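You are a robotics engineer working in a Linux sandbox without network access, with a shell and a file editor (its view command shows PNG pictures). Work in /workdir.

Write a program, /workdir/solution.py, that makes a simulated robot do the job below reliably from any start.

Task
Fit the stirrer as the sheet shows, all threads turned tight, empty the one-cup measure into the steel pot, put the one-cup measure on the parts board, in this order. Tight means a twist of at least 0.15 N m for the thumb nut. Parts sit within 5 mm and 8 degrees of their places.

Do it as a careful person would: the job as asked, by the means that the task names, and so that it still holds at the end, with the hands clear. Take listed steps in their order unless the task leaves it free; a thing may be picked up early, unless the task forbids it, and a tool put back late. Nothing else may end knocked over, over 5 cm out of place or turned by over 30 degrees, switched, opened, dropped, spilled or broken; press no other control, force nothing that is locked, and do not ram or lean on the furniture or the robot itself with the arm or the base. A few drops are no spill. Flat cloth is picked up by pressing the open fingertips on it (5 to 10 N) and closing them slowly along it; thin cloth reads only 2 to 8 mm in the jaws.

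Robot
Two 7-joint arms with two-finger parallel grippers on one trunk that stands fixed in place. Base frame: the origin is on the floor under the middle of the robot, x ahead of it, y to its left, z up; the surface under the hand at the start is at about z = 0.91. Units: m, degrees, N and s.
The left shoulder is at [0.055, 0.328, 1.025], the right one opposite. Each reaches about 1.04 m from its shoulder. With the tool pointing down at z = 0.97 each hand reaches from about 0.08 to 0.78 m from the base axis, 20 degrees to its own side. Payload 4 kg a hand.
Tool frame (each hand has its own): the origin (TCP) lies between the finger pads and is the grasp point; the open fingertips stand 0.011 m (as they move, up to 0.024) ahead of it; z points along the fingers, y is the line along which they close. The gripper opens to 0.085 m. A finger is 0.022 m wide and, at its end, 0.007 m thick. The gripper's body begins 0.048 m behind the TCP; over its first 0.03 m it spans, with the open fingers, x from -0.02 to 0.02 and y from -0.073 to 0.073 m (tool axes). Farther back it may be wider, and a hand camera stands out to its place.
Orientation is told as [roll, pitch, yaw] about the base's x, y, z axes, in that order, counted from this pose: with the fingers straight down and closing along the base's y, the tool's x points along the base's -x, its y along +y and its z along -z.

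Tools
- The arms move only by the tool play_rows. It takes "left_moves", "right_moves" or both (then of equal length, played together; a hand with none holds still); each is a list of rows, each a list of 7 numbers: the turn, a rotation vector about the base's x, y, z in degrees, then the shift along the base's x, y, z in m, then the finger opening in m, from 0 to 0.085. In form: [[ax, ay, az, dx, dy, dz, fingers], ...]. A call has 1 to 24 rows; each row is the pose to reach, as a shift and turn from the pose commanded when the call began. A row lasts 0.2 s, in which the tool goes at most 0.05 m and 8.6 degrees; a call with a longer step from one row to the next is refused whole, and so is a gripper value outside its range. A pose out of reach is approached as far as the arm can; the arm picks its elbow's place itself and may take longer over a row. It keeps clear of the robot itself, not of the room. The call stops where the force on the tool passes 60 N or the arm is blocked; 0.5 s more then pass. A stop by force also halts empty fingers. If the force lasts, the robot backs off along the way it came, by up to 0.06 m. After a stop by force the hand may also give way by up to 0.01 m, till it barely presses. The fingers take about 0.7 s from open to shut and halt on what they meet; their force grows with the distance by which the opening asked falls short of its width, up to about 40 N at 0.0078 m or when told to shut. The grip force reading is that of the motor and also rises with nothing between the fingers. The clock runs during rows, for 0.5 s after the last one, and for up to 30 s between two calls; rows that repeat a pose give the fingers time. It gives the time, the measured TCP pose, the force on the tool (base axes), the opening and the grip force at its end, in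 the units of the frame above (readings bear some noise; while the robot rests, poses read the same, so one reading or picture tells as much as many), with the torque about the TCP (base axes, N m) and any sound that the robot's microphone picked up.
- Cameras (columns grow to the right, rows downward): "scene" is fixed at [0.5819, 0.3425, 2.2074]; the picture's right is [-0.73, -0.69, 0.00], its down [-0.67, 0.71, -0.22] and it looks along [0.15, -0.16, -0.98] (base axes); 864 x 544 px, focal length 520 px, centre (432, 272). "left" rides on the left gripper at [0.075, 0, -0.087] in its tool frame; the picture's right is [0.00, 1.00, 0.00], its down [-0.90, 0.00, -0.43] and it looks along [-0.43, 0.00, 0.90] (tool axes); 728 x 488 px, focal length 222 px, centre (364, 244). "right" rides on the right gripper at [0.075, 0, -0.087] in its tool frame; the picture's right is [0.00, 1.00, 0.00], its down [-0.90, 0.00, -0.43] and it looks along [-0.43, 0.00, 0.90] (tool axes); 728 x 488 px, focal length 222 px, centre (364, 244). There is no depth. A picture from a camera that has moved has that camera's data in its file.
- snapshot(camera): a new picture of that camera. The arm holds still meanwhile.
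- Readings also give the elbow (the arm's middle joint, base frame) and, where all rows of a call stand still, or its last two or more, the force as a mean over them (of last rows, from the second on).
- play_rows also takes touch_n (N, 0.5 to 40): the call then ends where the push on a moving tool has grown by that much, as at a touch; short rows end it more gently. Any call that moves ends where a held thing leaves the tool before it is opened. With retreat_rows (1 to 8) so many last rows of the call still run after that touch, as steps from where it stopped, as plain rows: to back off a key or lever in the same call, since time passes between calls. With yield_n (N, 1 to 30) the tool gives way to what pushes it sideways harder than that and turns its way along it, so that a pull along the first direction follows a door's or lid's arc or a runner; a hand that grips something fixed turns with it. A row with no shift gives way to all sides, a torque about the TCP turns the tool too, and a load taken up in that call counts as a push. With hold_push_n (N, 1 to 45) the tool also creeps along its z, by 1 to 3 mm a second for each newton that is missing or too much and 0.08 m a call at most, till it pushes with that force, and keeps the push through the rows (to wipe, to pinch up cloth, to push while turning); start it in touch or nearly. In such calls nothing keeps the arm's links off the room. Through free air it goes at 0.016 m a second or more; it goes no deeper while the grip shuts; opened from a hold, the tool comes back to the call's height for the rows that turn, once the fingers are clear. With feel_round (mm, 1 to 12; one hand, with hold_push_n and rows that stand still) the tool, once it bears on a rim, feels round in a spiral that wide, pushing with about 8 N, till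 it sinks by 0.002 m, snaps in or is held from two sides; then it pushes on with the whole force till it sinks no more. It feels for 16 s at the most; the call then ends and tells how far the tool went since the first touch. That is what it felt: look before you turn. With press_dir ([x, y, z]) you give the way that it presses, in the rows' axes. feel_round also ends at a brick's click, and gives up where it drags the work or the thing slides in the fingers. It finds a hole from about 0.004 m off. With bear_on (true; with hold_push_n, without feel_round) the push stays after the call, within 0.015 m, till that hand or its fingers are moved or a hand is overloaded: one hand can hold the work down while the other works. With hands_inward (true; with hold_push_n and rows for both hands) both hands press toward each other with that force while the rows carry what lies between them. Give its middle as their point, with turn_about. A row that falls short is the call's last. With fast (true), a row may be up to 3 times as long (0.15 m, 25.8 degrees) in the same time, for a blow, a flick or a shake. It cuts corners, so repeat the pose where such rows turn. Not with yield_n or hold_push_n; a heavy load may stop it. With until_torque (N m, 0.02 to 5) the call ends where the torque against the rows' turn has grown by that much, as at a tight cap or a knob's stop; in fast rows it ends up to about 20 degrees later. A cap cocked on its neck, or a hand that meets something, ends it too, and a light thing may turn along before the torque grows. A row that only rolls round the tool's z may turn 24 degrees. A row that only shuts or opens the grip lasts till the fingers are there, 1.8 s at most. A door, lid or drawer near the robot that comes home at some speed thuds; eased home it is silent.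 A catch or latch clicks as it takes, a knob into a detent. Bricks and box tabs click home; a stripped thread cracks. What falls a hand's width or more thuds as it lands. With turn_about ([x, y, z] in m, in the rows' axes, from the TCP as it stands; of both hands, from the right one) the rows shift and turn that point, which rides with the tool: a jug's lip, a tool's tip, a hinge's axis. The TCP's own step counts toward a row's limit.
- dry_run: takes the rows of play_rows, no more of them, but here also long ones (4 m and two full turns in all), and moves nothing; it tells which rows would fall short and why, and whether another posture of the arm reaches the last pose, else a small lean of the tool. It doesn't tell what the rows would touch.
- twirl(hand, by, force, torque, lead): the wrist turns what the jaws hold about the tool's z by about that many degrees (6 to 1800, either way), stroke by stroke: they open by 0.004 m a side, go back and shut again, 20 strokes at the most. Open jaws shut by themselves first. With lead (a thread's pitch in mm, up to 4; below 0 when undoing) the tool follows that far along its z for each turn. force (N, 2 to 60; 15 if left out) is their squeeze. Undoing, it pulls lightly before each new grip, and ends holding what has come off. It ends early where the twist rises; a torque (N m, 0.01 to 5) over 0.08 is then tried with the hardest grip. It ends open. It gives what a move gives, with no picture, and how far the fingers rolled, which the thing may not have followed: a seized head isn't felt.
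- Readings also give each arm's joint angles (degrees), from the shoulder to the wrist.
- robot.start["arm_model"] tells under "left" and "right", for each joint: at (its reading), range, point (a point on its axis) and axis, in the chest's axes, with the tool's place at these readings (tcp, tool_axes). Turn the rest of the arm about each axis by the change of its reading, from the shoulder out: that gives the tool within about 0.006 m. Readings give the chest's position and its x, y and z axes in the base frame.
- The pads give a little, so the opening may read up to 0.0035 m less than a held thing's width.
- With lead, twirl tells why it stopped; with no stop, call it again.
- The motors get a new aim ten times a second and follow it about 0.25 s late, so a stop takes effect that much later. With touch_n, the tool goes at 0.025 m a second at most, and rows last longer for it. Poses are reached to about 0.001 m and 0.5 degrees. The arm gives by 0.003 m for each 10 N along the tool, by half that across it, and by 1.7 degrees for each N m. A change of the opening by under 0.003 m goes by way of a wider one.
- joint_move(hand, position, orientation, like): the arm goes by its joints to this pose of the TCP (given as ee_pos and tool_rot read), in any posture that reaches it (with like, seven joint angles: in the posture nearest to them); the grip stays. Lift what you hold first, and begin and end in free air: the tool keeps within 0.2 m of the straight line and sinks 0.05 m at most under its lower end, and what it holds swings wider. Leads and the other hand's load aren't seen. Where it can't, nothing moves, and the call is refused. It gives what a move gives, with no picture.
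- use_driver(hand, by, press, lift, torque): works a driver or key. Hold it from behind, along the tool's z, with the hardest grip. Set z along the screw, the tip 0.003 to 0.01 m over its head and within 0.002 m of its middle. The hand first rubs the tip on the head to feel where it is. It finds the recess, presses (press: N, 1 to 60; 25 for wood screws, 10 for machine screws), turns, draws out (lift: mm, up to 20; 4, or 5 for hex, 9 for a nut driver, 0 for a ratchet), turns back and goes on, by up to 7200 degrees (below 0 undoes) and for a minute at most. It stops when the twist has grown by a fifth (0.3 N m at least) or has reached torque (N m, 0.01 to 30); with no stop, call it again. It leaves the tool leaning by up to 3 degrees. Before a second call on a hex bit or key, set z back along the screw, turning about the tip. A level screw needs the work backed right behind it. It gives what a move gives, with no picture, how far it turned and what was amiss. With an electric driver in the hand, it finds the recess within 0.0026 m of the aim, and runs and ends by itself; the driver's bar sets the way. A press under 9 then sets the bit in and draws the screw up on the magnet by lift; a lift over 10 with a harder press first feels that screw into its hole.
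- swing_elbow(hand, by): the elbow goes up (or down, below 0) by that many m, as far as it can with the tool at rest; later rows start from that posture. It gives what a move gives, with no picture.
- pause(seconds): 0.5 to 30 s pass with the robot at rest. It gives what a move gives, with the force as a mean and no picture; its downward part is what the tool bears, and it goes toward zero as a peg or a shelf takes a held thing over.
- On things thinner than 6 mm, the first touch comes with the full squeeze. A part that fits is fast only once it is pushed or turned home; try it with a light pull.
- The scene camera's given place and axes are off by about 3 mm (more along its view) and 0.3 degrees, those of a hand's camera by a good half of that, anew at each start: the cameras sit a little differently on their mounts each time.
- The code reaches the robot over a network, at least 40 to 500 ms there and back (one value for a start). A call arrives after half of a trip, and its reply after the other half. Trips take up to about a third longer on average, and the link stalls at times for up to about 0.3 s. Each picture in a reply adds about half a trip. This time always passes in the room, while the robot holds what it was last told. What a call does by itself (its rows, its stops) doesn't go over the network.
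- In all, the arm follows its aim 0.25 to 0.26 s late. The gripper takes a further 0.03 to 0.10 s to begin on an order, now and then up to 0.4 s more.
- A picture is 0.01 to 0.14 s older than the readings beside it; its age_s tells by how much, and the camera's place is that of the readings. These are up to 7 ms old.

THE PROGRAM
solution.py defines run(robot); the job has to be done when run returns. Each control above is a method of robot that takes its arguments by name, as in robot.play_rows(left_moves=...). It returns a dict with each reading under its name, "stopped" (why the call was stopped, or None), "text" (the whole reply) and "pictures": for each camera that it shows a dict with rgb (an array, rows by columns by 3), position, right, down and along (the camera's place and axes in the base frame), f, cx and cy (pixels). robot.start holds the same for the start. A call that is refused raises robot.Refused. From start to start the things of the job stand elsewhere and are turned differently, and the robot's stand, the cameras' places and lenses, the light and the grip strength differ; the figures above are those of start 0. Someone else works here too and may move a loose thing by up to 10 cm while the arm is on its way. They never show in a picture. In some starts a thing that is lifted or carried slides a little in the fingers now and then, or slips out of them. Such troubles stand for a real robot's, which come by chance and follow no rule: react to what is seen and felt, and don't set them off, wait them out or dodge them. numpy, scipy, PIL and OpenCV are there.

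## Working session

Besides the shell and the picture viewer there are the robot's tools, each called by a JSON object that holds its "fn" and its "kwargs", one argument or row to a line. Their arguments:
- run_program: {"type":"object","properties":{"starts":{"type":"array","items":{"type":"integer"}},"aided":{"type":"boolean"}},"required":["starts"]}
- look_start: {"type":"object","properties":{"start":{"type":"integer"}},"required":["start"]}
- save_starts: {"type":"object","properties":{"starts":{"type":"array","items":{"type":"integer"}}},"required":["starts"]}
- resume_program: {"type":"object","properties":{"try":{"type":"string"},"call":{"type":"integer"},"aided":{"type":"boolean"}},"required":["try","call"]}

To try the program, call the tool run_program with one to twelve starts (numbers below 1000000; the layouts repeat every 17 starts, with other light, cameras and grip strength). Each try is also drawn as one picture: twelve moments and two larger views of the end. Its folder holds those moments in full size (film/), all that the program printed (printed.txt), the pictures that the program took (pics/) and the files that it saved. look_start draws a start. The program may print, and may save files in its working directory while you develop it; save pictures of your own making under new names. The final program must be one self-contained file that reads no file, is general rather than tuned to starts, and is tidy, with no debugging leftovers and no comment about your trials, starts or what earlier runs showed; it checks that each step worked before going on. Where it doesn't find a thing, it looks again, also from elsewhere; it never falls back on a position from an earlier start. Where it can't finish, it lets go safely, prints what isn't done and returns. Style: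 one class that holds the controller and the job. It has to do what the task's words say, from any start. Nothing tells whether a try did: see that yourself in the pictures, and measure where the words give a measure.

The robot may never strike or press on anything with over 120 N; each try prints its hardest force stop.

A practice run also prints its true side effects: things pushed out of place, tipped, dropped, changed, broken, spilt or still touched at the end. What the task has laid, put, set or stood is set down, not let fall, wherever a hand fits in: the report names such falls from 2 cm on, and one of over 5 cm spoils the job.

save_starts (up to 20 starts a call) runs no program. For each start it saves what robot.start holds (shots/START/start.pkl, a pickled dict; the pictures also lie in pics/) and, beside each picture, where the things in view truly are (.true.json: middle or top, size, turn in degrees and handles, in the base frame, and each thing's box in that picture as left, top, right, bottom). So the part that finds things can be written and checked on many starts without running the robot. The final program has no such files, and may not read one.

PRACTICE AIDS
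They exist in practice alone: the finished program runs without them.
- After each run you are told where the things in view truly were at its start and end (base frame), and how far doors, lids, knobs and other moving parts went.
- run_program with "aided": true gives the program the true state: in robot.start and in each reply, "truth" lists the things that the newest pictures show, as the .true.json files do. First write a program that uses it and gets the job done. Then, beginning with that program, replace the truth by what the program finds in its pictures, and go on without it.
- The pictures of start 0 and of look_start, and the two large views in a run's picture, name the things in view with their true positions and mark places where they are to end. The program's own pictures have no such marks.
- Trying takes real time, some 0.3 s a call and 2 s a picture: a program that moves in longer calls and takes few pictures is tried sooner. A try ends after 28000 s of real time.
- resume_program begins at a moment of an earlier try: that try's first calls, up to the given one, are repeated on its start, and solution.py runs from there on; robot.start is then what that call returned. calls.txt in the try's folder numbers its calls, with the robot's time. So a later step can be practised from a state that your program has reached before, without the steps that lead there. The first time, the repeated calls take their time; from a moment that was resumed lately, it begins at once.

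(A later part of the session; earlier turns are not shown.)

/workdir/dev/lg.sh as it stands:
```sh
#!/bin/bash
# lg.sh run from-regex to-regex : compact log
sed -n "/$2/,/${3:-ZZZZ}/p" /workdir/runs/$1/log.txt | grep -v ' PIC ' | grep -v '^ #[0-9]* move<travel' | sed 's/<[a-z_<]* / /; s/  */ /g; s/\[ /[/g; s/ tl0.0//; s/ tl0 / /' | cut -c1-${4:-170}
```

{"fn": "run_program", "kwargs": {
  "starts": [229,230,231,232,250,251,252,253,254,255],
  "aided": true
}}

```text
start 229: the program ran to its end; ended at 712 s after 280 calls; force stops 0; side effects: none; picture: runs/054_start229/film.png
truly, at the start (base frame, m): stirring paddle middle [0.452, -0.109, 0.992], turned -44.0 degrees; stirrer bridge middle [0.525, -0.305, 0.934], turned -89.0 degrees; crank arm middle [0.403, -0.248, 0.94], turned -81.0 degrees; milk thermometer middle [0.428, -0.401, 0.98], turned -89.0 degrees; thumb nut middle [0.421, -0.329, 0.926], turned -89.0 degrees; one-cup measure middle [0.469, 0.145, 0.936], turned 15.0 degrees; steel pot middle [0.761, 0.016, 1.0], turned -64.0 degrees; parts board top [0.454, -0.234, 0.918], turned -89.0 degrees; parts board middle [0.454, -0.234, 0.939], turned -89.0 degrees; kitchen scale tare button middle [0.624, 0.33, 0.929], slid to -0.0 (shut 0.0, open 0.002); glass measuring jug middle [0.707, -0.373, 0.968], turned -78.0 degrees; cooker oven dial middle [0.34, 0.58, 0.833], turned to 0.0 degrees (shut 0.0, open 260.0); kitchen scale middle [0.71, 0.385, 0.919], turned -90.0 degrees; short wooden spoon middle [0.71, 0.262, 0.918], turned 0.0 degrees; top left drawer unit drawer middle [0.572, 0.172, 0.779], slid to 0.0 (shut 0.0, open 0.475); milk bottle cap middle [0.799, -0.248, 1.158], turned -90.0 degrees
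truly, at the end (base frame, m): stirring paddle middle [0.722, 0.099, 1.007], turned -62.0 degrees; stirrer bridge middle [0.723, 0.099, 1.046], turned 27.0 degrees; crank arm middle [0.732, 0.079, 1.085], turned -64.0 degrees; milk thermometer middle [0.794, 0.136, 1.014], turned -52.0 degrees; thumb nut middle [0.722, 0.099, 1.079], turned -21.0 degrees; one-cup measure middle [0.43, -0.143, 0.944], turned 106.0 degrees; steel pot middle [0.762, 0.015, 1.0], turned -64.0 degrees; parts board top [0.454, -0.234, 0.918], turned -89.0 degrees; parts board middle [0.454, -0.234, 0.939], turned -89.0 degrees; orange bottle cap middle [0.743, -0.777, 1.085], turned 178.0 degrees; orange bottle cap middle [0.79, -0.716, 1.085], turned -128.0 degrees; milk bottle cap middle [0.799, -0.248, 1.158], turned -90.0 degrees; small milk bottle middle [0.743, -0.777, 1.0], turned 178.0 degrees; glass milk bottle middle [0.799, -0.248, 1.036], turned -90.0 degrees; glass measuring jug middle [0.707, -0.373, 0.968], turned -78.0 degrees; short whisk middle [0.82, -0.122, 0.937], turned 2.0 degrees
truly, parts that move: kitchen scale tare button slides from 0 (shut) to 2 (open) mm: -0 at the start, -0 to -0 on the way, -0 at the end; cooker oven dial turns from 0 (shut) to 260 (open) degrees: 0 at the start, 0 to 0 on the way, 0 at the end; top left drawer unit drawer slides from 0 (shut) to 475 (open) mm: 0 at the start, 0 to 0 on the way, 0 at the end; dial turns from 0 (shut) to 355 (open) degrees: 0 at the start, 0 to 0 on the way, 0 at the end
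Done.

start 230: the program ran to its end; ended at 642 s after 272 calls; force stops 0; side effects: none; picture: runs/054_start230/film.png
truly, at the start (base frame, m): stirring paddle middle [0.465, 0.077, 0.992], turned -42.0 degrees; stirrer bridge middle [0.545, -0.116, 0.934], turned -87.0 degrees; crank arm middle [0.421, -0.064, 0.94], turned -79.0 degrees; milk thermometer middle [0.451, -0.216, 0.98], turned -87.0 degrees; thumb nut middle [0.441, -0.145, 0.926], turned -87.0 degrees; one-cup measure middle [0.481, 0.32, 0.936], turned -128.0 degrees; steel pot middle [0.761, 0.166, 1.0], turned -64.0 degrees; parts board top [0.472, -0.048, 0.918], turned -87.0 degrees; kitchen scale tare button middle [0.624, 0.48, 0.929], slid to -0.0 (shut 0.0, open 0.002); parts board middle [0.472, -0.048, 0.939], turned -87.0 degrees; glass measuring jug middle [0.707, -0.223, 0.968], turned -78.0 degrees; top left drawer unit drawer middle [0.572, 0.322, 0.779], slid to 0.0 (shut 0.0, open 0.475); black pot trivet middle [0.72, 0.25, 0.919], turned -90.0 degrees; short wooden spoon middle [0.71, 0.412, 0.918], turned 0.0 degrees; kitchen scale middle [0.71, 0.535, 0.919], turned -90.0 degrees
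truly, at the end (base frame, m): stirring paddle middle [0.72, 0.25, 1.007], turned -64.0 degrees; stirrer bridge middle [0.72, 0.25, 1.046], turned 27.0 degrees; crank arm middle [0.731, 0.23, 1.085], turned -63.0 degrees; milk thermometer middle [0.792, 0.286, 1.014], turned -37.0 degrees; thumb nut middle [0.72, 0.25, 1.079], turned -15.0 degrees; one-cup measure middle [0.459, 0.048, 0.944], turned 107.0 degrees; steel pot middle [0.762, 0.165, 1.0], turned -64.0 degrees; parts board top [0.472, -0.048, 0.918], turned -87.0 degrees; parts board middle [0.472, -0.048, 0.939], turned -87.0 degrees; orange bottle cap middle [0.743, -0.627, 1.085], turned 178.0 degrees; lid middle [0.703, -0.885, 1.141], turned -152.0 degrees; small milk bottle middle [0.743, -0.627, 1.0], turned 178.0 degrees; milk bottle cap middle [0.799, -0.098, 1.158], turned -90.0 degrees; orange bottle cap middle [0.79, -0.566, 1.085], turned -128.0 degrees; short whisk middle [0.82, 0.028, 0.937], turned 2.0 degrees; glass milk bottle middle [0.799, -0.098, 1.036], turned -90.0 degrees
truly, parts that move: kitchen scale tare button slides from 0 (shut) to 2 (open) mm: -0 at the start, -0 to -0 on the way, -0 at the end; top left drawer unit drawer slides from 0 (shut) to 475 (open) mm: 0 at the start, 0 to 0 on the way, 0 at the end; dial turns from 0 (shut) to 355 (open) degrees: 0 at the start, 0 to 0 on the way, 0 at the end
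Done.

start 231: the program ran to its end; ended at 684 s after 295 calls; force stops 0; side effects: none; picture: runs/054_start231/film.png
truly, at the start (base frame, m): stirring paddle middle [0.459, 0.025, 0.992], turned -44.0 degrees; stirrer bridge middle [0.531, -0.172, 0.934], turned -89.0 degrees; crank arm middle [0.408, -0.114, 0.94], turned -81.0 degrees; milk thermometer middle [0.433, -0.267, 0.98], turned -89.0 degrees; thumb nut middle [0.426, -0.196, 0.926], turned -89.0 degrees; one-cup measure middle [0.437, 0.307, 0.936], turned 25.0 degrees; steel pot middle [0.761, 0.116, 1.0], turned -64.0 degrees; parts board top [0.46, -0.1, 0.918], turned -89.0 degrees; parts board middle [0.46, -0.1, 0.939], turned -89.0 degrees; kitchen scale tare button middle [0.624, 0.43, 0.929], slid to -0.0 (shut 0.0, open 0.002); glass measuring jug middle [0.707, -0.273, 0.968], turned -78.0 degrees; top left drawer unit drawer middle [0.572, 0.272, 0.779], slid to 0.0 (shut 0.0, open 0.475); short wooden spoon middle [0.71, 0.362, 0.918], turned 0.0 degrees; kitchen scale middle [0.71, 0.485, 0.919], turned -90.0 degrees; black pot trivet middle [0.72, 0.2, 0.919], turned -90.0 degrees
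truly, at the end (base frame, m): stirring paddle middle [0.722, 0.2, 1.007], turned -63.0 degrees; stirrer bridge middle [0.723, 0.2, 1.046], turned 26.0 degrees; crank arm middle [0.733, 0.18, 1.085], turned -63.0 degrees; milk thermometer middle [0.796, 0.234, 1.014], turned -46.0 degrees; thumb nut middle [0.722, 0.2, 1.079], turned -15.0 degrees; one-cup measure middle [0.443, 0.009, 0.944], turned 107.0 degrees; steel pot middle [0.762, 0.115, 1.0], turned -64.0 degrees; parts board top [0.46, -0.1, 0.918], turned -89.0 degrees; parts board middle [0.46, -0.1, 0.939], turned -89.0 degrees; orange bottle cap middle [0.743, -0.677, 1.085], turned 178.0 degrees; small milk bottle middle [0.743, -0.677, 1.0], turned 178.0 degrees; orange bottle cap middle [0.79, -0.616, 1.085], turned -128.0 degrees; milk bottle cap middle [0.799, -0.148, 1.158], turned -90.0 degrees; lid middle [0.703, -0.935, 1.141], turned -152.0 degrees; small milk bottle middle [0.79, -0.616, 1.0], turned -128.0 degrees; glass milk bottle middle [0.799, -0.148, 1.036], turned -90.0 degrees
truly, parts that move: kitchen scale tare button slides from 0 (shut) to 2 (open) mm: -0 at the start, -0 to -0 on the way, -0 at the end; top left drawer unit drawer slides from 0 (shut) to 475 (open) mm: 0 at the start, 0 to 0 on the way, 0 at the end; dial turns from 0 (shut) to 355 (open) degrees: 0 at the start, 0 to 0 on the way, 0 at the end; cooker oven dial turns from 0 (shut) to 260 (open) degrees: 0 at the start, 0 to 0 on the way, 0 at the end
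Done.

start 232: the program ran to its end; ended at 752 s after 300 calls; force stops 0; side effects: none; picture: runs/054_start232/film.png
truly, at the start (base frame, m): stirring paddle middle [0.524, 0.161, 0.992], turned -43.0 degrees; stirrer bridge middle [0.6, -0.034, 0.934], turned -88.0 degrees; crank arm middle [0.476, 0.022, 0.94], turned -80.0 degrees; milk thermometer middle [0.504, -0.131, 0.98], turned -88.0 degrees; thumb nut middle [0.495, -0.06, 0.926], turned -88.0 degrees; one-cup measure middle [0.524, 0.437, 0.936], turned 112.0 degrees; steel pot middle [0.811, 0.216, 1.0], turned -64.0 degrees; parts board top [0.528, 0.036, 0.918], turned -88.0 degrees; parts board middle [0.528, 0.036, 0.939], turned -88.0 degrees; top left drawer unit drawer middle [0.622, 0.372, 0.779], slid to 0.0 (shut 0.0, open 0.475); glass measuring jug middle [0.757, -0.173, 0.968], turned -78.0 degrees; black pot trivet middle [0.77, 0.3, 0.919], turned -90.0 degrees
truly, at the end (base frame, m): stirrer bridge middle [0.773, 0.299, 1.046], turned 28.0 degrees; crank arm middle [0.783, 0.279, 1.085], turned -63.0 degrees; milk thermometer middle [0.844, 0.337, 1.014], turned -38.0 degrees; thumb nut middle [0.772, 0.299, 1.079], turned -10.0 degrees; one-cup measure middle [0.511, 0.122, 0.944], turned 105.0 degrees; steel pot middle [0.812, 0.215, 1.0], turned -64.0 degrees; parts board top [0.528, 0.036, 0.918], turned -88.0 degrees; parts board middle [0.528, 0.036, 0.939], turned -88.0 degrees; lid middle [0.753, -0.835, 1.141], turned -152.0 degrees; orange bottle cap middle [0.793, -0.577, 1.085], turned 178.0 degrees; milk bottle cap middle [0.849, -0.048, 1.158], turned -90.0 degrees; short whisk middle [0.87, 0.078, 0.937], turned 2.0 degrees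; glass milk bottle middle [0.849, -0.048, 1.036], turned -90.0 degrees; cream carton middle [0.753, -0.835, 1.026], turned -152.0 degrees; top left drawer unit drawer middle [0.622, 0.372, 0.779], slid to 0.0 (shut 0.0, open 0.475); small milk bottle middle [0.793, -0.577, 1.0], turned 178.0 degrees
truly, parts that move: top left drawer unit drawer slides from 0 (shut) to 475 (open) mm: 0 at the start, 0 to 0 on the way, 0 at the end; dial turns from 0 (shut) to 355 (open) degrees: 0 at the start, 0 to 0 on the way, 0 at the end; kitchen scale tare button slides from 0 (shut) to 2 (open) mm: -0 at the start, -0 to -0 on the way, -0 at the end; cooker oven dial turns from 0 (shut) to 260 (open) degrees: 0 at the start, 0 to 0 on the way, 0 at the end; second left drawer unit drawer slides from 0 (shut) to 475 (open) mm: 0 at the start, 0 to 0 on the way, 0 at the end
Trouble: the bridge left the fingers.
Trouble: the cup left the fingers.
Done.

start 250: the program ran to its end; ended at 696 s after 303 calls; force stops 0; side effects: none; picture: runs/054_start250/film.png
truly, at the start (base frame, m): stirring paddle middle [0.461, -0.002, 0.992], turned -43.0 degrees; stirrer bridge middle [0.536, -0.197, 0.934], turned -88.0 degrees; crank arm middle [0.413, -0.142, 0.94], turned -80.0 degrees; milk thermometer middle [0.441, -0.294, 0.98], turned -88.0 degrees; thumb nut middle [0.432, -0.223, 0.926], turned -88.0 degrees; one-cup measure middle [0.441, 0.224, 0.936], turned -10.0 degrees; steel pot middle [0.761, 0.116, 1.0], turned -64.0 degrees; parts board top [0.465, -0.127, 0.918], turned -88.0 degrees; parts board middle [0.465, -0.127, 0.939], turned -88.0 degrees; kitchen scale tare button middle [0.624, 0.43, 0.929], slid to -0.0 (shut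 0.0, open 0.002); glass measuring jug middle [0.707, -0.273, 0.968], turned -78.0 degrees; top left drawer unit drawer middle [0.572, 0.272, 0.779], slid to 0.0 (shut 0.0, open 0.475); short wooden spoon middle [0.71, 0.362, 0.918], turned 0.0 degrees; kitchen scale middle [0.71, 0.485, 0.919], turned -90.0 degrees; black pot trivet middle [0.72, 0.2, 0.919], turned -90.0 degrees
truly, at the end (base frame, m): stirring paddle middle [0.721, 0.2, 1.007], turned -62.0 degrees; stirrer bridge middle [0.721, 0.2, 1.046], turned 27.0 degrees; crank arm middle [0.731, 0.18, 1.085], turned -63.0 degrees; milk thermometer middle [0.792, 0.237, 1.014], turned -45.0 degrees; thumb nut middle [0.721, 0.2, 1.079], turned -13.0 degrees; one-cup measure middle [0.447, -0.038, 0.944], turned 106.0 degrees; steel pot middle [0.761, 0.115, 1.0], turned -64.0 degrees; parts board top [0.465, -0.127, 0.918], turned -88.0 degrees; parts board middle [0.465, -0.127, 0.939], turned -88.0 degrees; orange bottle cap middle [0.743, -0.677, 1.085], turned 178.0 degrees; small milk bottle middle [0.743, -0.677, 1.0], turned 178.0 degrees; orange bottle cap middle [0.79, -0.616, 1.085], turned -128.0 degrees; milk bottle cap middle [0.799, -0.148, 1.158], turned -90.0 degrees; glass milk bottle middle [0.799, -0.148, 1.036], turned -90.0 degrees; lid middle [0.703, -0.935, 1.141], turned -152.0 degrees; short whisk middle [0.82, -0.022, 0.937], turned 2.0 degrees
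truly, parts that move: kitchen scale tare button slides from 0 (shut) to 2 (open) mm: -0 at the start, -0 to -0 on the way, -0 at the end; top left drawer unit drawer slides from 0 (shut) to 475 (open) mm: 0 at the start, 0 to 0 on the way, 0 at the end; dial turns from 0 (shut) to 355 (open) degrees: 0 at the start, 0 to 0 on the way, 0 at the end
Done.

start 251: the program ran to its end; ended at 786 s after 299 calls; force stops 0; side effects: none; picture: runs/054_start251/film.png
truly, at the start (base frame, m): stirring paddle middle [0.458, 0.064, 0.992], turned -46.0 degrees; stirrer bridge middle [0.525, -0.134, 0.934], turned -91.0 degrees; crank arm middle [0.404, -0.073, 0.94], turned -83.0 degrees; milk thermometer middle [0.425, -0.227, 0.98], turned -91.0 degrees; thumb nut middle [0.42, -0.155, 0.926], turned -91.0 degrees; one-cup measure middle [0.5, 0.33, 0.936], turned 89.0 degrees; steel pot middle [0.761, 0.166, 1.0], turned -64.0 degrees; parts board top [0.456, -0.061, 0.918], turned -91.0 degrees; parts board middle [0.456, -0.061, 0.939], turned -91.0 degrees; kitchen scale tare button middle [0.624, 0.48, 0.929], slid to -0.0 (shut 0.0, open 0.002); glass measuring jug middle [0.707, -0.223, 0.968], turned -78.0 degrees; top left drawer unit drawer middle [0.572, 0.322, 0.779], slid to 0.0 (shut 0.0, open 0.475); black pot trivet middle [0.72, 0.25, 0.919], turned -90.0 degrees; short wooden spoon middle [0.71, 0.412, 0.918], turned 0.0 degrees; kitchen scale middle [0.71, 0.535, 0.919], turned -90.0 degrees
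truly, at the end (base frame, m): stirring paddle middle [0.722, 0.25, 1.007], turned -62.0 degrees; stirrer bridge middle [0.723, 0.249, 1.046], turned 27.0 degrees; crank arm middle [0.732, 0.229, 1.085], turned -63.0 degrees; milk thermometer middle [0.793, 0.285, 1.014], turned -45.0 degrees; thumb nut middle [0.722, 0.25, 1.079], turned -7.0 degrees; one-cup measure middle [0.441, 0.061, 0.944], turned 103.0 degrees; steel pot middle [0.762, 0.165, 1.0], turned -64.0 degrees; parts board top [0.456, -0.061, 0.918], turned -91.0 degrees; parts board middle [0.456, -0.061, 0.939], turned -91.0 degrees; orange bottle cap middle [0.743, -0.627, 1.085], turned 178.0 degrees; lid middle [0.703, -0.885, 1.141], turned -152.0 degrees; small milk bottle middle [0.743, -0.627, 1.0], turned 178.0 degrees; orange bottle cap middle [0.79, -0.566, 1.085], turned -128.0 degrees; milk bottle cap middle [0.799, -0.098, 1.158], turned -90.0 degrees; cream carton middle [0.703, -0.885, 1.026], turned -152.0 degrees; glass milk bottle middle [0.799, -0.098, 1.036], turned -90.0 degrees
truly, parts that move: kitchen scale tare button slides from 0 (shut) to 2 (open) mm: -0 at the start, -0 to -0 on the way, -0 at the end; top left drawer unit drawer slides from 0 (shut) to 475 (open) mm: 0 at the start, 0 to 0 on the way, 0 at the end; dial turns from 0 (shut) to 355 (open) degrees: 0 at the start, 0 to 0 on the way, 0 at the end
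Trouble: something is in the way to the crank.
Done.

start 252: the program ran to its end; ended at 670 s after 285 calls; force stops 0; side effects: none; picture: runs/054_start252/film.png
truly, at the start (base frame, m): stirring paddle middle [0.511, -0.099, 0.992], turned -46.0 degrees; stirrer bridge middle [0.576, -0.298, 0.934], turned -91.0 degrees; crank arm middle [0.455, -0.236, 0.94], turned -83.0 degrees; milk thermometer middle [0.475, -0.39, 0.98], turned -91.0 degrees; thumb nut middle [0.47, -0.318, 0.926], turned -91.0 degrees; one-cup measure middle [0.53, 0.211, 0.936], turned -120.0 degrees; steel pot middle [0.811, 0.016, 1.0], turned -64.0 degrees; parts board top [0.508, -0.224, 0.918], turned -91.0 degrees; parts board middle [0.508, -0.224, 0.939], turned -91.0 degrees; kitchen scale tare button middle [0.674, 0.33, 0.929], slid to -0.0 (shut 0.0, open 0.002); cooker oven dial middle [0.39, 0.58, 0.833], turned to 0.0 degrees (shut 0.0, open 260.0); glass measuring jug middle [0.757, -0.373, 0.968], turned -78.0 degrees; kitchen scale middle [0.76, 0.385, 0.919], turned -90.0 degrees
truly, at the end (base frame, m): stirring paddle middle [0.77, 0.099, 1.007], turned -63.0 degrees; stirrer bridge middle [0.77, 0.1, 1.046], turned 27.0 degrees; crank arm middle [0.781, 0.079, 1.085], turned -63.0 degrees; milk thermometer middle [0.842, 0.136, 1.014], turned -56.0 degrees; thumb nut middle [0.77, 0.099, 1.079], turned -24.0 degrees; one-cup measure middle [0.503, -0.139, 0.944], turned 103.0 degrees; steel pot middle [0.811, 0.015, 1.0], turned -64.0 degrees; parts board top [0.508, -0.224, 0.918], turned -91.0 degrees; parts board middle [0.508, -0.224, 0.939], turned -91.0 degrees; milk bottle cap middle [0.849, -0.248, 1.158], turned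 -90.0 degrees; glass milk bottle middle [0.849, -0.248, 1.036], turned -90.0 degrees; short whisk middle [0.87, -0.122, 0.937], turned 2.0 degrees; orange bottle cap middle [0.793, -0.777, 1.085], turned 178.0 degrees; glass measuring jug middle [0.757, -0.373, 0.968], turned -78.0 degrees; orange bottle cap middle [0.84, -0.716, 1.085], turned -128.0 degrees; small milk bottle middle [0.793, -0.777, 1.0], turned 178.0 degrees
truly, parts that move: kitchen scale tare button slides from 0 (shut) to 2 (open) mm: -0 at the start, -0 to -0 on the way, -0 at the end; cooker oven dial turns from 0 (shut) to 260 (open) degrees: 0 at the start, 0 to 0 on the way, 0 at the end; top left drawer unit drawer slides from 0 (shut) to 475 (open) mm: 0 at the start, 0 to 0 on the way, 0 at the end; dial turns from 0 (shut) to 355 (open) degrees: 0 at the start, 0 to 0 on the way, 0 at the end
Done.

start 253: the program ran to its end; ended at 691 s after 294 calls; force stops 0; side effects: none; picture: runs/054_start253/film.png
truly, at the start (base frame, m): stirring paddle middle [0.562, -0.033, 0.992], turned -43.0 degrees; stirrer bridge middle [0.638, -0.228, 0.934], turned -88.0 degrees; crank arm middle [0.514, -0.173, 0.94], turned -80.0 degrees; milk thermometer middle [0.542, -0.326, 0.98], turned -88.0 degrees; thumb nut middle [0.534, -0.254, 0.926], turned -88.0 degrees; one-cup measure middle [0.552, 0.246, 0.936], turned -134.0 degrees; steel pot middle [0.861, 0.066, 1.0], turned -64.0 degrees; parts board top [0.566, -0.158, 0.918], turned -88.0 degrees; parts board middle [0.566, -0.158, 0.939], turned -88.0 degrees; kitchen scale tare button middle [0.724, 0.38, 0.929], slid to -0.0 (shut 0.0, open 0.002); cooker oven dial middle [0.44, 0.63, 0.833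], turned to 0.0 degrees (shut 0.0, open 260.0)
truly, at the end (base frame, m): stirring paddle middle [0.82, 0.15, 1.007], turned -63.0 degrees; stirrer bridge middle [0.82, 0.15, 1.046], turned 26.0 degrees; crank arm middle [0.831, 0.129, 1.085], turned -62.0 degrees; milk thermometer middle [0.891, 0.185, 1.014], turned -47.0 degrees; thumb nut middle [0.82, 0.15, 1.079], turned -18.0 degrees; one-cup measure middle [0.55, -0.069, 0.944], turned 106.0 degrees; steel pot middle [0.861, 0.065, 1.0], turned -64.0 degrees; parts board top [0.566, -0.158, 0.918], turned -88.0 degrees; parts board middle [0.566, -0.158, 0.939], turned -88.0 degrees; milk bottle cap middle [0.899, -0.198, 1.158], turned -90.0 degrees; glass milk bottle middle [0.899, -0.198, 1.036], turned -90.0 degrees; short whisk middle [0.92, -0.072, 0.937], turned 2.0 degrees; glass measuring jug middle [0.807, -0.323, 0.968], turned -78.0 degrees; orange bottle cap middle [0.843, -0.727, 1.085], turned 178.0 degrees
truly, parts that move: kitchen scale tare button slides from 0 (shut) to 2 (open) mm: -0 at the start, -0 to -0 on the way, -0 at the end; cooker oven dial turns from 0 (shut) to 260 (open) degrees: 0 at the start, 0 to 0 on the way, 0 at the end; dial turns from 0 (shut) to 355 (open) degrees: 0 at the start, 0 to 0 on the way, 0 at the end; top left drawer unit drawer slides from 0 (shut) to 475 (open) mm: 0 at the start, 0 to 0 on the way, 0 at the end; second left drawer unit drawer slides from 0 (shut) to 475 (open) mm: 0 at the start, 0 to 0 on the way, 0 at the end
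Done.

start 254: the program ran to its end; ended at 771 s after 283 calls; force stops 0; side effects: none; picture: runs/054_start254/film.png
truly, at the start (base frame, m): stirring paddle middle [0.553, 0.043, 0.992], turned -45.0 degrees; stirrer bridge middle [0.625, -0.153, 0.934], turned -90.0 degrees; crank arm middle [0.503, -0.095, 0.94], turned -82.0 degrees; milk thermometer middle [0.527, -0.248, 0.98], turned -90.0 degrees; thumb nut middle [0.52, -0.177, 0.926], turned -90.0 degrees; one-cup measure middle [0.555, 0.357, 0.936], turned -129.0 degrees; steel pot middle [0.861, 0.166, 1.0], turned -64.0 degrees; parts board top [0.554, -0.082, 0.918], turned -90.0 degrees; parts board middle [0.554, -0.082, 0.939], turned -90.0 degrees; kitchen scale tare button middle [0.724, 0.48, 0.929], slid to -0.0 (shut 0.0, open 0.002)
truly, at the end (base frame, m): stirring paddle middle [0.822, 0.251, 1.007], turned -67.0 degrees; stirrer bridge middle [0.822, 0.252, 1.046], turned 26.0 degrees; crank arm middle [0.832, 0.23, 1.085], turned -64.0 degrees; milk thermometer middle [0.895, 0.287, 1.014], turned -43.0 degrees; thumb nut middle [0.822, 0.251, 1.079], turned -10.0 degrees; one-cup measure middle [0.55, 0.011, 0.944], turned 105.0 degrees; steel pot middle [0.861, 0.165, 1.0], turned -64.0 degrees; parts board top [0.554, -0.082, 0.918], turned -90.0 degrees; parts board middle [0.554, -0.082, 0.939], turned -90.0 degrees; milk bottle cap middle [0.899, -0.098, 1.158], turned -90.0 degrees; glass milk bottle middle [0.899, -0.098, 1.036], turned -90.0 degrees; short whisk middle [0.92, 0.028, 0.937], turned 2.0 degrees; glass measuring jug middle [0.807, -0.223, 0.968], turned -78.0 degrees; orange bottle cap middle [0.843, -0.627, 1.085], turned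 178.0 degrees
truly, parts that move: kitchen scale tare button slides from 0 (shut) to 2 (open) mm: -0 at the start, -0 to -0 on the way, -0 at the end; dial turns from 0 (shut) to 355 (open) degrees: 0 at the start, 0 to 0 on the way, 0 at the end; top left drawer unit drawer slides from 0 (shut) to 475 (open) mm: 0 at the start, 0 to 0 on the way, 0 at the end; second left drawer unit drawer slides from 0 (shut) to 475 (open) mm: 0 at the start, 0 to 0 on the way, 0 at the end; cooker oven dial turns from 0 (shut) to 260 (open) degrees: 0 at the start, 0 to 0 on the way, 0 at the end
Done.

start 255: the program ran to its end; ended at 686 s after 281 calls; force stops 0; side effects: none; picture: runs/054_start255/film.png
truly, at the start (base frame, m): stirring paddle middle [0.516, -0.01, 0.992], turned -48.0 degrees; stirrer bridge middle [0.576, -0.21, 0.934], turned -93.0 degrees; crank arm middle [0.458, -0.146, 0.94], turned -85.0 degrees; milk thermometer middle [0.474, -0.3, 0.98], turned -93.0 degrees; thumb nut middle [0.471, -0.228, 0.926], turned -93.0 degrees; one-cup measure middle [0.479, 0.244, 0.936], turned 26.0 degrees; steel pot middle [0.811, 0.066, 1.0], turned -64.0 degrees; parts board top [0.51, -0.135, 0.918], turned -93.0 degrees; parts board middle [0.51, -0.135, 0.939], turned -93.0 degrees; kitchen scale tare button middle [0.674, 0.38, 0.929], slid to -0.0 (shut 0.0, open 0.002); cooker oven dial middle [0.39, 0.63, 0.833], turned to 0.0 degrees (shut 0.0, open 260.0); glass measuring jug middle [0.757, -0.323, 0.968], turned -78.0 degrees; top left drawer unit drawer middle [0.622, 0.222, 0.779], slid to 0.0 (shut 0.0, open 0.475); kitchen scale middle [0.76, 0.435, 0.919], turned -90.0 degrees
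truly, at the end (base frame, m): stirrer bridge middle [0.772, 0.149, 1.046], turned 26.0 degrees; crank arm middle [0.782, 0.129, 1.085], turned -63.0 degrees; milk thermometer middle [0.844, 0.184, 1.014], turned -53.0 degrees; thumb nut middle [0.771, 0.15, 1.079], turned -20.0 degrees; one-cup measure middle [0.506, -0.039, 0.944], turned 103.0 degrees; steel pot middle [0.811, 0.065, 1.0], turned -64.0 degrees; parts board top [0.51, -0.135, 0.918], turned -93.0 degrees; parts board middle [0.51, -0.135, 0.939], turned -93.0 degrees; orange bottle cap middle [0.793, -0.727, 1.085], turned 178.0 degrees; milk bottle cap middle [0.849, -0.198, 1.158], turned -90.0 degrees; short whisk middle [0.87, -0.072, 0.937], turned 2.0 degrees; glass milk bottle middle [0.849, -0.198, 1.036], turned -90.0 degrees; small milk bottle middle [0.793, -0.727, 1.0], turned 178.0 degrees; orange bottle cap middle [0.84, -0.666, 1.085], turned -128.0 degrees; glass measuring jug middle [0.757, -0.323, 0.968], turned -78.0 degrees
truly, parts that move: kitchen scale tare button slides from 0 (shut) to 2 (open) mm: -0 at the start, -0 to -0 on the way, -0 at the end; cooker oven dial turns from 0 (shut) to 260 (open) degrees: 0 at the start, 0 to 0 on the way, 0 at the end; top left drawer unit drawer slides from 0 (shut) to 475 (open) mm: 0 at the start, 0 to 0 on the way, 0 at the end; dial turns from 0 (shut) to 355 (open) degrees: 0 at the start, 0 to 0 on the way, 0 at the end
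Done.
```

```bash
cd /workdir/dev; cp job.py job_054.py; ./lg.sh 054_start232 '== empty_cup' | sed 's/ J \[[^]]*\]//' | grep -v -E '^ (pot|paddle|bridge|crank|nut|thermometer|truth)' | cut -c1-135 | head -40; ./lg.sh 054_start251 '== fit_crank' '== start_nut' | grep -B4 -A6 '!!' | cut -c1-150
```

```text
== empty_cup from call 254
 > cup [0.5406 0.3976 0.962 ] y112.3 sc0.82 sh0.79 TRUE [0.5403 0.3967] y112 z0.910-0.962
 > cup [0.54 0.3969 0.962 ] y111.9 sc0.85 sh0.82 TRUE [0.5403 0.3967] y112 z0.910-0.962
 #259 move t642 [0.5159 0.46 1.0138] az-68.5 tl54.8 F [-0.1, 0.2, 0.8] T -0.04 w 0.0452
 #260 grasp t645 [0.5141 0.4604 0.9626] az-67.9 tl55.4 F [-0.7, 0.2, 0.4] T -0.02 w 0.0452
 > cup [0.5402 0.3975 0.962 ] y112.1 sc0.78 sh0.79 TRUE [0.5403 0.3967] y112 z0.910-0.962
 #262 move t647 [0.5141 0.4607 0.9623] az-67.9 tl54.8 F [0.0, -0.5, -0.4] T 0.03 w 0.0452
 #263 fingers t648 [0.5141 0.4607 0.9622] az-67.9 tl54.9 F [0.3, 0.2, 0.2] T 0.03 w 0.0181
 #264 move t650 [0.5136 0.4607 0.9822] az-67.9 tl54.6 F [-0.2, 0.7, -2.7] T 0.03 w 0.0181
!! empty_cup RuntimeError('the cup left the fingers')
 #266 fingers t654 [0.5143 0.4606 1.1306] az-67.9 tl54.8 F [-0.2, 0.7, 0.8] T -0.03 w 0.0359
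 #267 move t655 [0.5142 0.4608 1.1706] az-67.9 tl54.8 F [0.4, 0.2, -0.8] T 0.01 w 0.0359
== empty_cup from call 267
 > cup [0.5162 0.458 0.962 ] y112.2 sc0.86 sh0.65 TRUE [0.515 0.457] y113 z0.910-0.962
 > cup [0.5154 0.4571 0.962 ] y113.1 sc0.81 sh0.86 TRUE [0.515 0.457] y113 z0.910-0.962
 #272 move t678 [0.4885 0.5192 1.013 ] az-67.1 tl55.0 F [0.2, -0.2, -0.2] T 0.03 w 0.045
 #273 grasp t681 [0.4892 0.5194 0.9618] az-67.1 tl55.0 F [0.0, -0.7, -0.2] T -0.03 w 0.045
 > cup [0.5155 0.4581 0.962 ] y113.3 sc0.76 sh0.82 TRUE [0.515 0.457] y113 z0.910-0.962
 #275 move t682 [0.4881 0.5213 0.9623] az-66.5 tl55.0 F [-0.4, 0.2, 1.1] T 0.04 w 0.045
 #276 fingers t684 [0.488 0.5212 0.962 ] az-66.6 tl55.0 F [-1.2, 0.0, -0.3] T 0.01 w 0.0182
 #277 move t685 [0.488 0.5209 0.9816] az-66.6 tl54.9 F [-0.4, 0.6, -2.4] T -0.01 w 0.0182
 > held cup [0.7188 0.3966 1.1686] y-143.3 tl1.8 sc0.00 sh0.63 TRUE [0.7212 0.3976] y-144 z1.113-1.166
 > pot [0.7724 0.2985 1.046 ] y0.0 sc0.00 sh0.48 TRUE [0.7706 0.2999] y-64 z0.928-1.072
 #281 move t696 [0.6664 0.3574 1.1216] az36.5 tl56.8 F [-0.3, 0.1, -2.1] T -0.01 w 0.0182
 #282 empty_cup t702 [0.6714 0.373 1.1205] az-34.7 tl71.0 F [-0.2, -0.2, -2.6] T 0.05 w 0.0182
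 #283 empty_cup t707 [0.6789 0.3399 1.1412] az-132.0 tl79.6 F [-0.1, -0.3, -1.0] T 0.05 w 0.0182
 #284 empty_cup t710 [0.6786 0.3295 1.1417] az-137.7 tl81.9 F [0.1, -0.4, -1.3] T -0.02 w 0.0182
 #285 empty_cup t715 [0.667 0.3576 1.1213] az36.6 tl56.9 F [0.0, 0.4, -0.1] T 0.0 w 0.0182
 #286 move t716 [0.6667 0.3572 1.1407] az36.6 tl56.9 F [0.0, -0.2, -0.6] T 0.02 w 0.0182
 > held cup [0.7194 0.3957 1.1459] y-143.8 tl1.5 sc0.00 sh0.72 TRUE [0.7227 0.3982] y-143 tl2 z1.088-1.145
 > grain [0. 0. 0.] y0.0 sc1.90 sh0.00 
== put_cup from call 287
 #288 move t723 [0.5427 0.3198 1.0354] az-61.3 tl48.4 F [1.1, -0.2, -0.8] T 0.02 w 0.0182
 #289 move t724 [0.542 0.3201 1.0243] az-73.2 tl55.2 F [-0.4, -0.1, -0.6] T 0.0 w 0.0182
 #290 down t727 [0.5429 0.3187 0.9748] az-73.1 tl55.2 F [0.6, 0.0, -0.6] T 0.02 w 0.0182
 #291 down t730 [0.5416 0.3197 0.9696] az-73.1 tl55.4 F [0.0, 0.0, 1.0] T 0.0 w 0.0182 stopped in row 9 TOUCH
 #292 move t731 [0.5421 0.3189 0.9902] az-73.5 tl55.1 F [-0.6, 0.4, -1.3] T -0.01 w 0.0182
 > board [0.5243 0.0308 0.918 ] y91.4 sc0.85 sh0.94 TRUE [0.528 0.036] y-88 z0.910-0.968
 #294 move t734 [0.5032 0.1459 0.9894] az-73.1 tl55.0 F [-0.5, -0.2, -0.8] T 0.02 w 0.0182
 #295 down t740 [0.5039 0.1467 0.97 ] az-73.1 tl55.2 F [-0.8, 0.4, 1.3] T -0.04 w 0.0182 stopped in row 24 TOUCH
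 > crank [0.489 -0.0848 0.926 ] y-28.0 sc0.89 sh0.91 TRUE [0.489 -0.0847] y-28 z0.918-0.962
 > crank [0.4881 -0.0845 0.926 ] y-28.0 sc0.77 sh1.00 TRUE [0.489 -0.0847] y-28 z0.918-0.962
 #65 move t165 [0.4707 -0.0605 1.0604] az62.1 tl59.9 F [0.1, -0.2, 0.2] T -0.01 w 0.0449
 #66 grasp t169 [0.4784 -0.0741 0.9937] az61.9 tl59.4 F [0.0, -0.1, 0.2] T -0.03 w 0.0449 stopped in row 16 TOUCH
!! fit_crank RuntimeError('something is in the way to the crank')
 truth:
 #67 fingers t170 [0.4784 -0.0742 0.994 ] az61.9 tl59.7 F [-0.6, 0.7, 0.9] T 0.0 w 0.0603
 #68 move t172 [0.4741 -0.0666 1.0333] az62.0 tl60.1 F [-0.1, 0.1, 0.1] T -0.03 w 0.0603
== fit_crank from call 68
 > shaft [0.7201 0.2497 1.062 ] y0.0 sc0.74 sh0.90 TRUE [0.721 0.25 ] y-63 z0.933-1.081
 > hex [0.7201 0.2497 1.062 ] y-62.3 sc0.00 sh0.00 TRUE [0.721 0.25 ] y-63 z0.933-1.081
```

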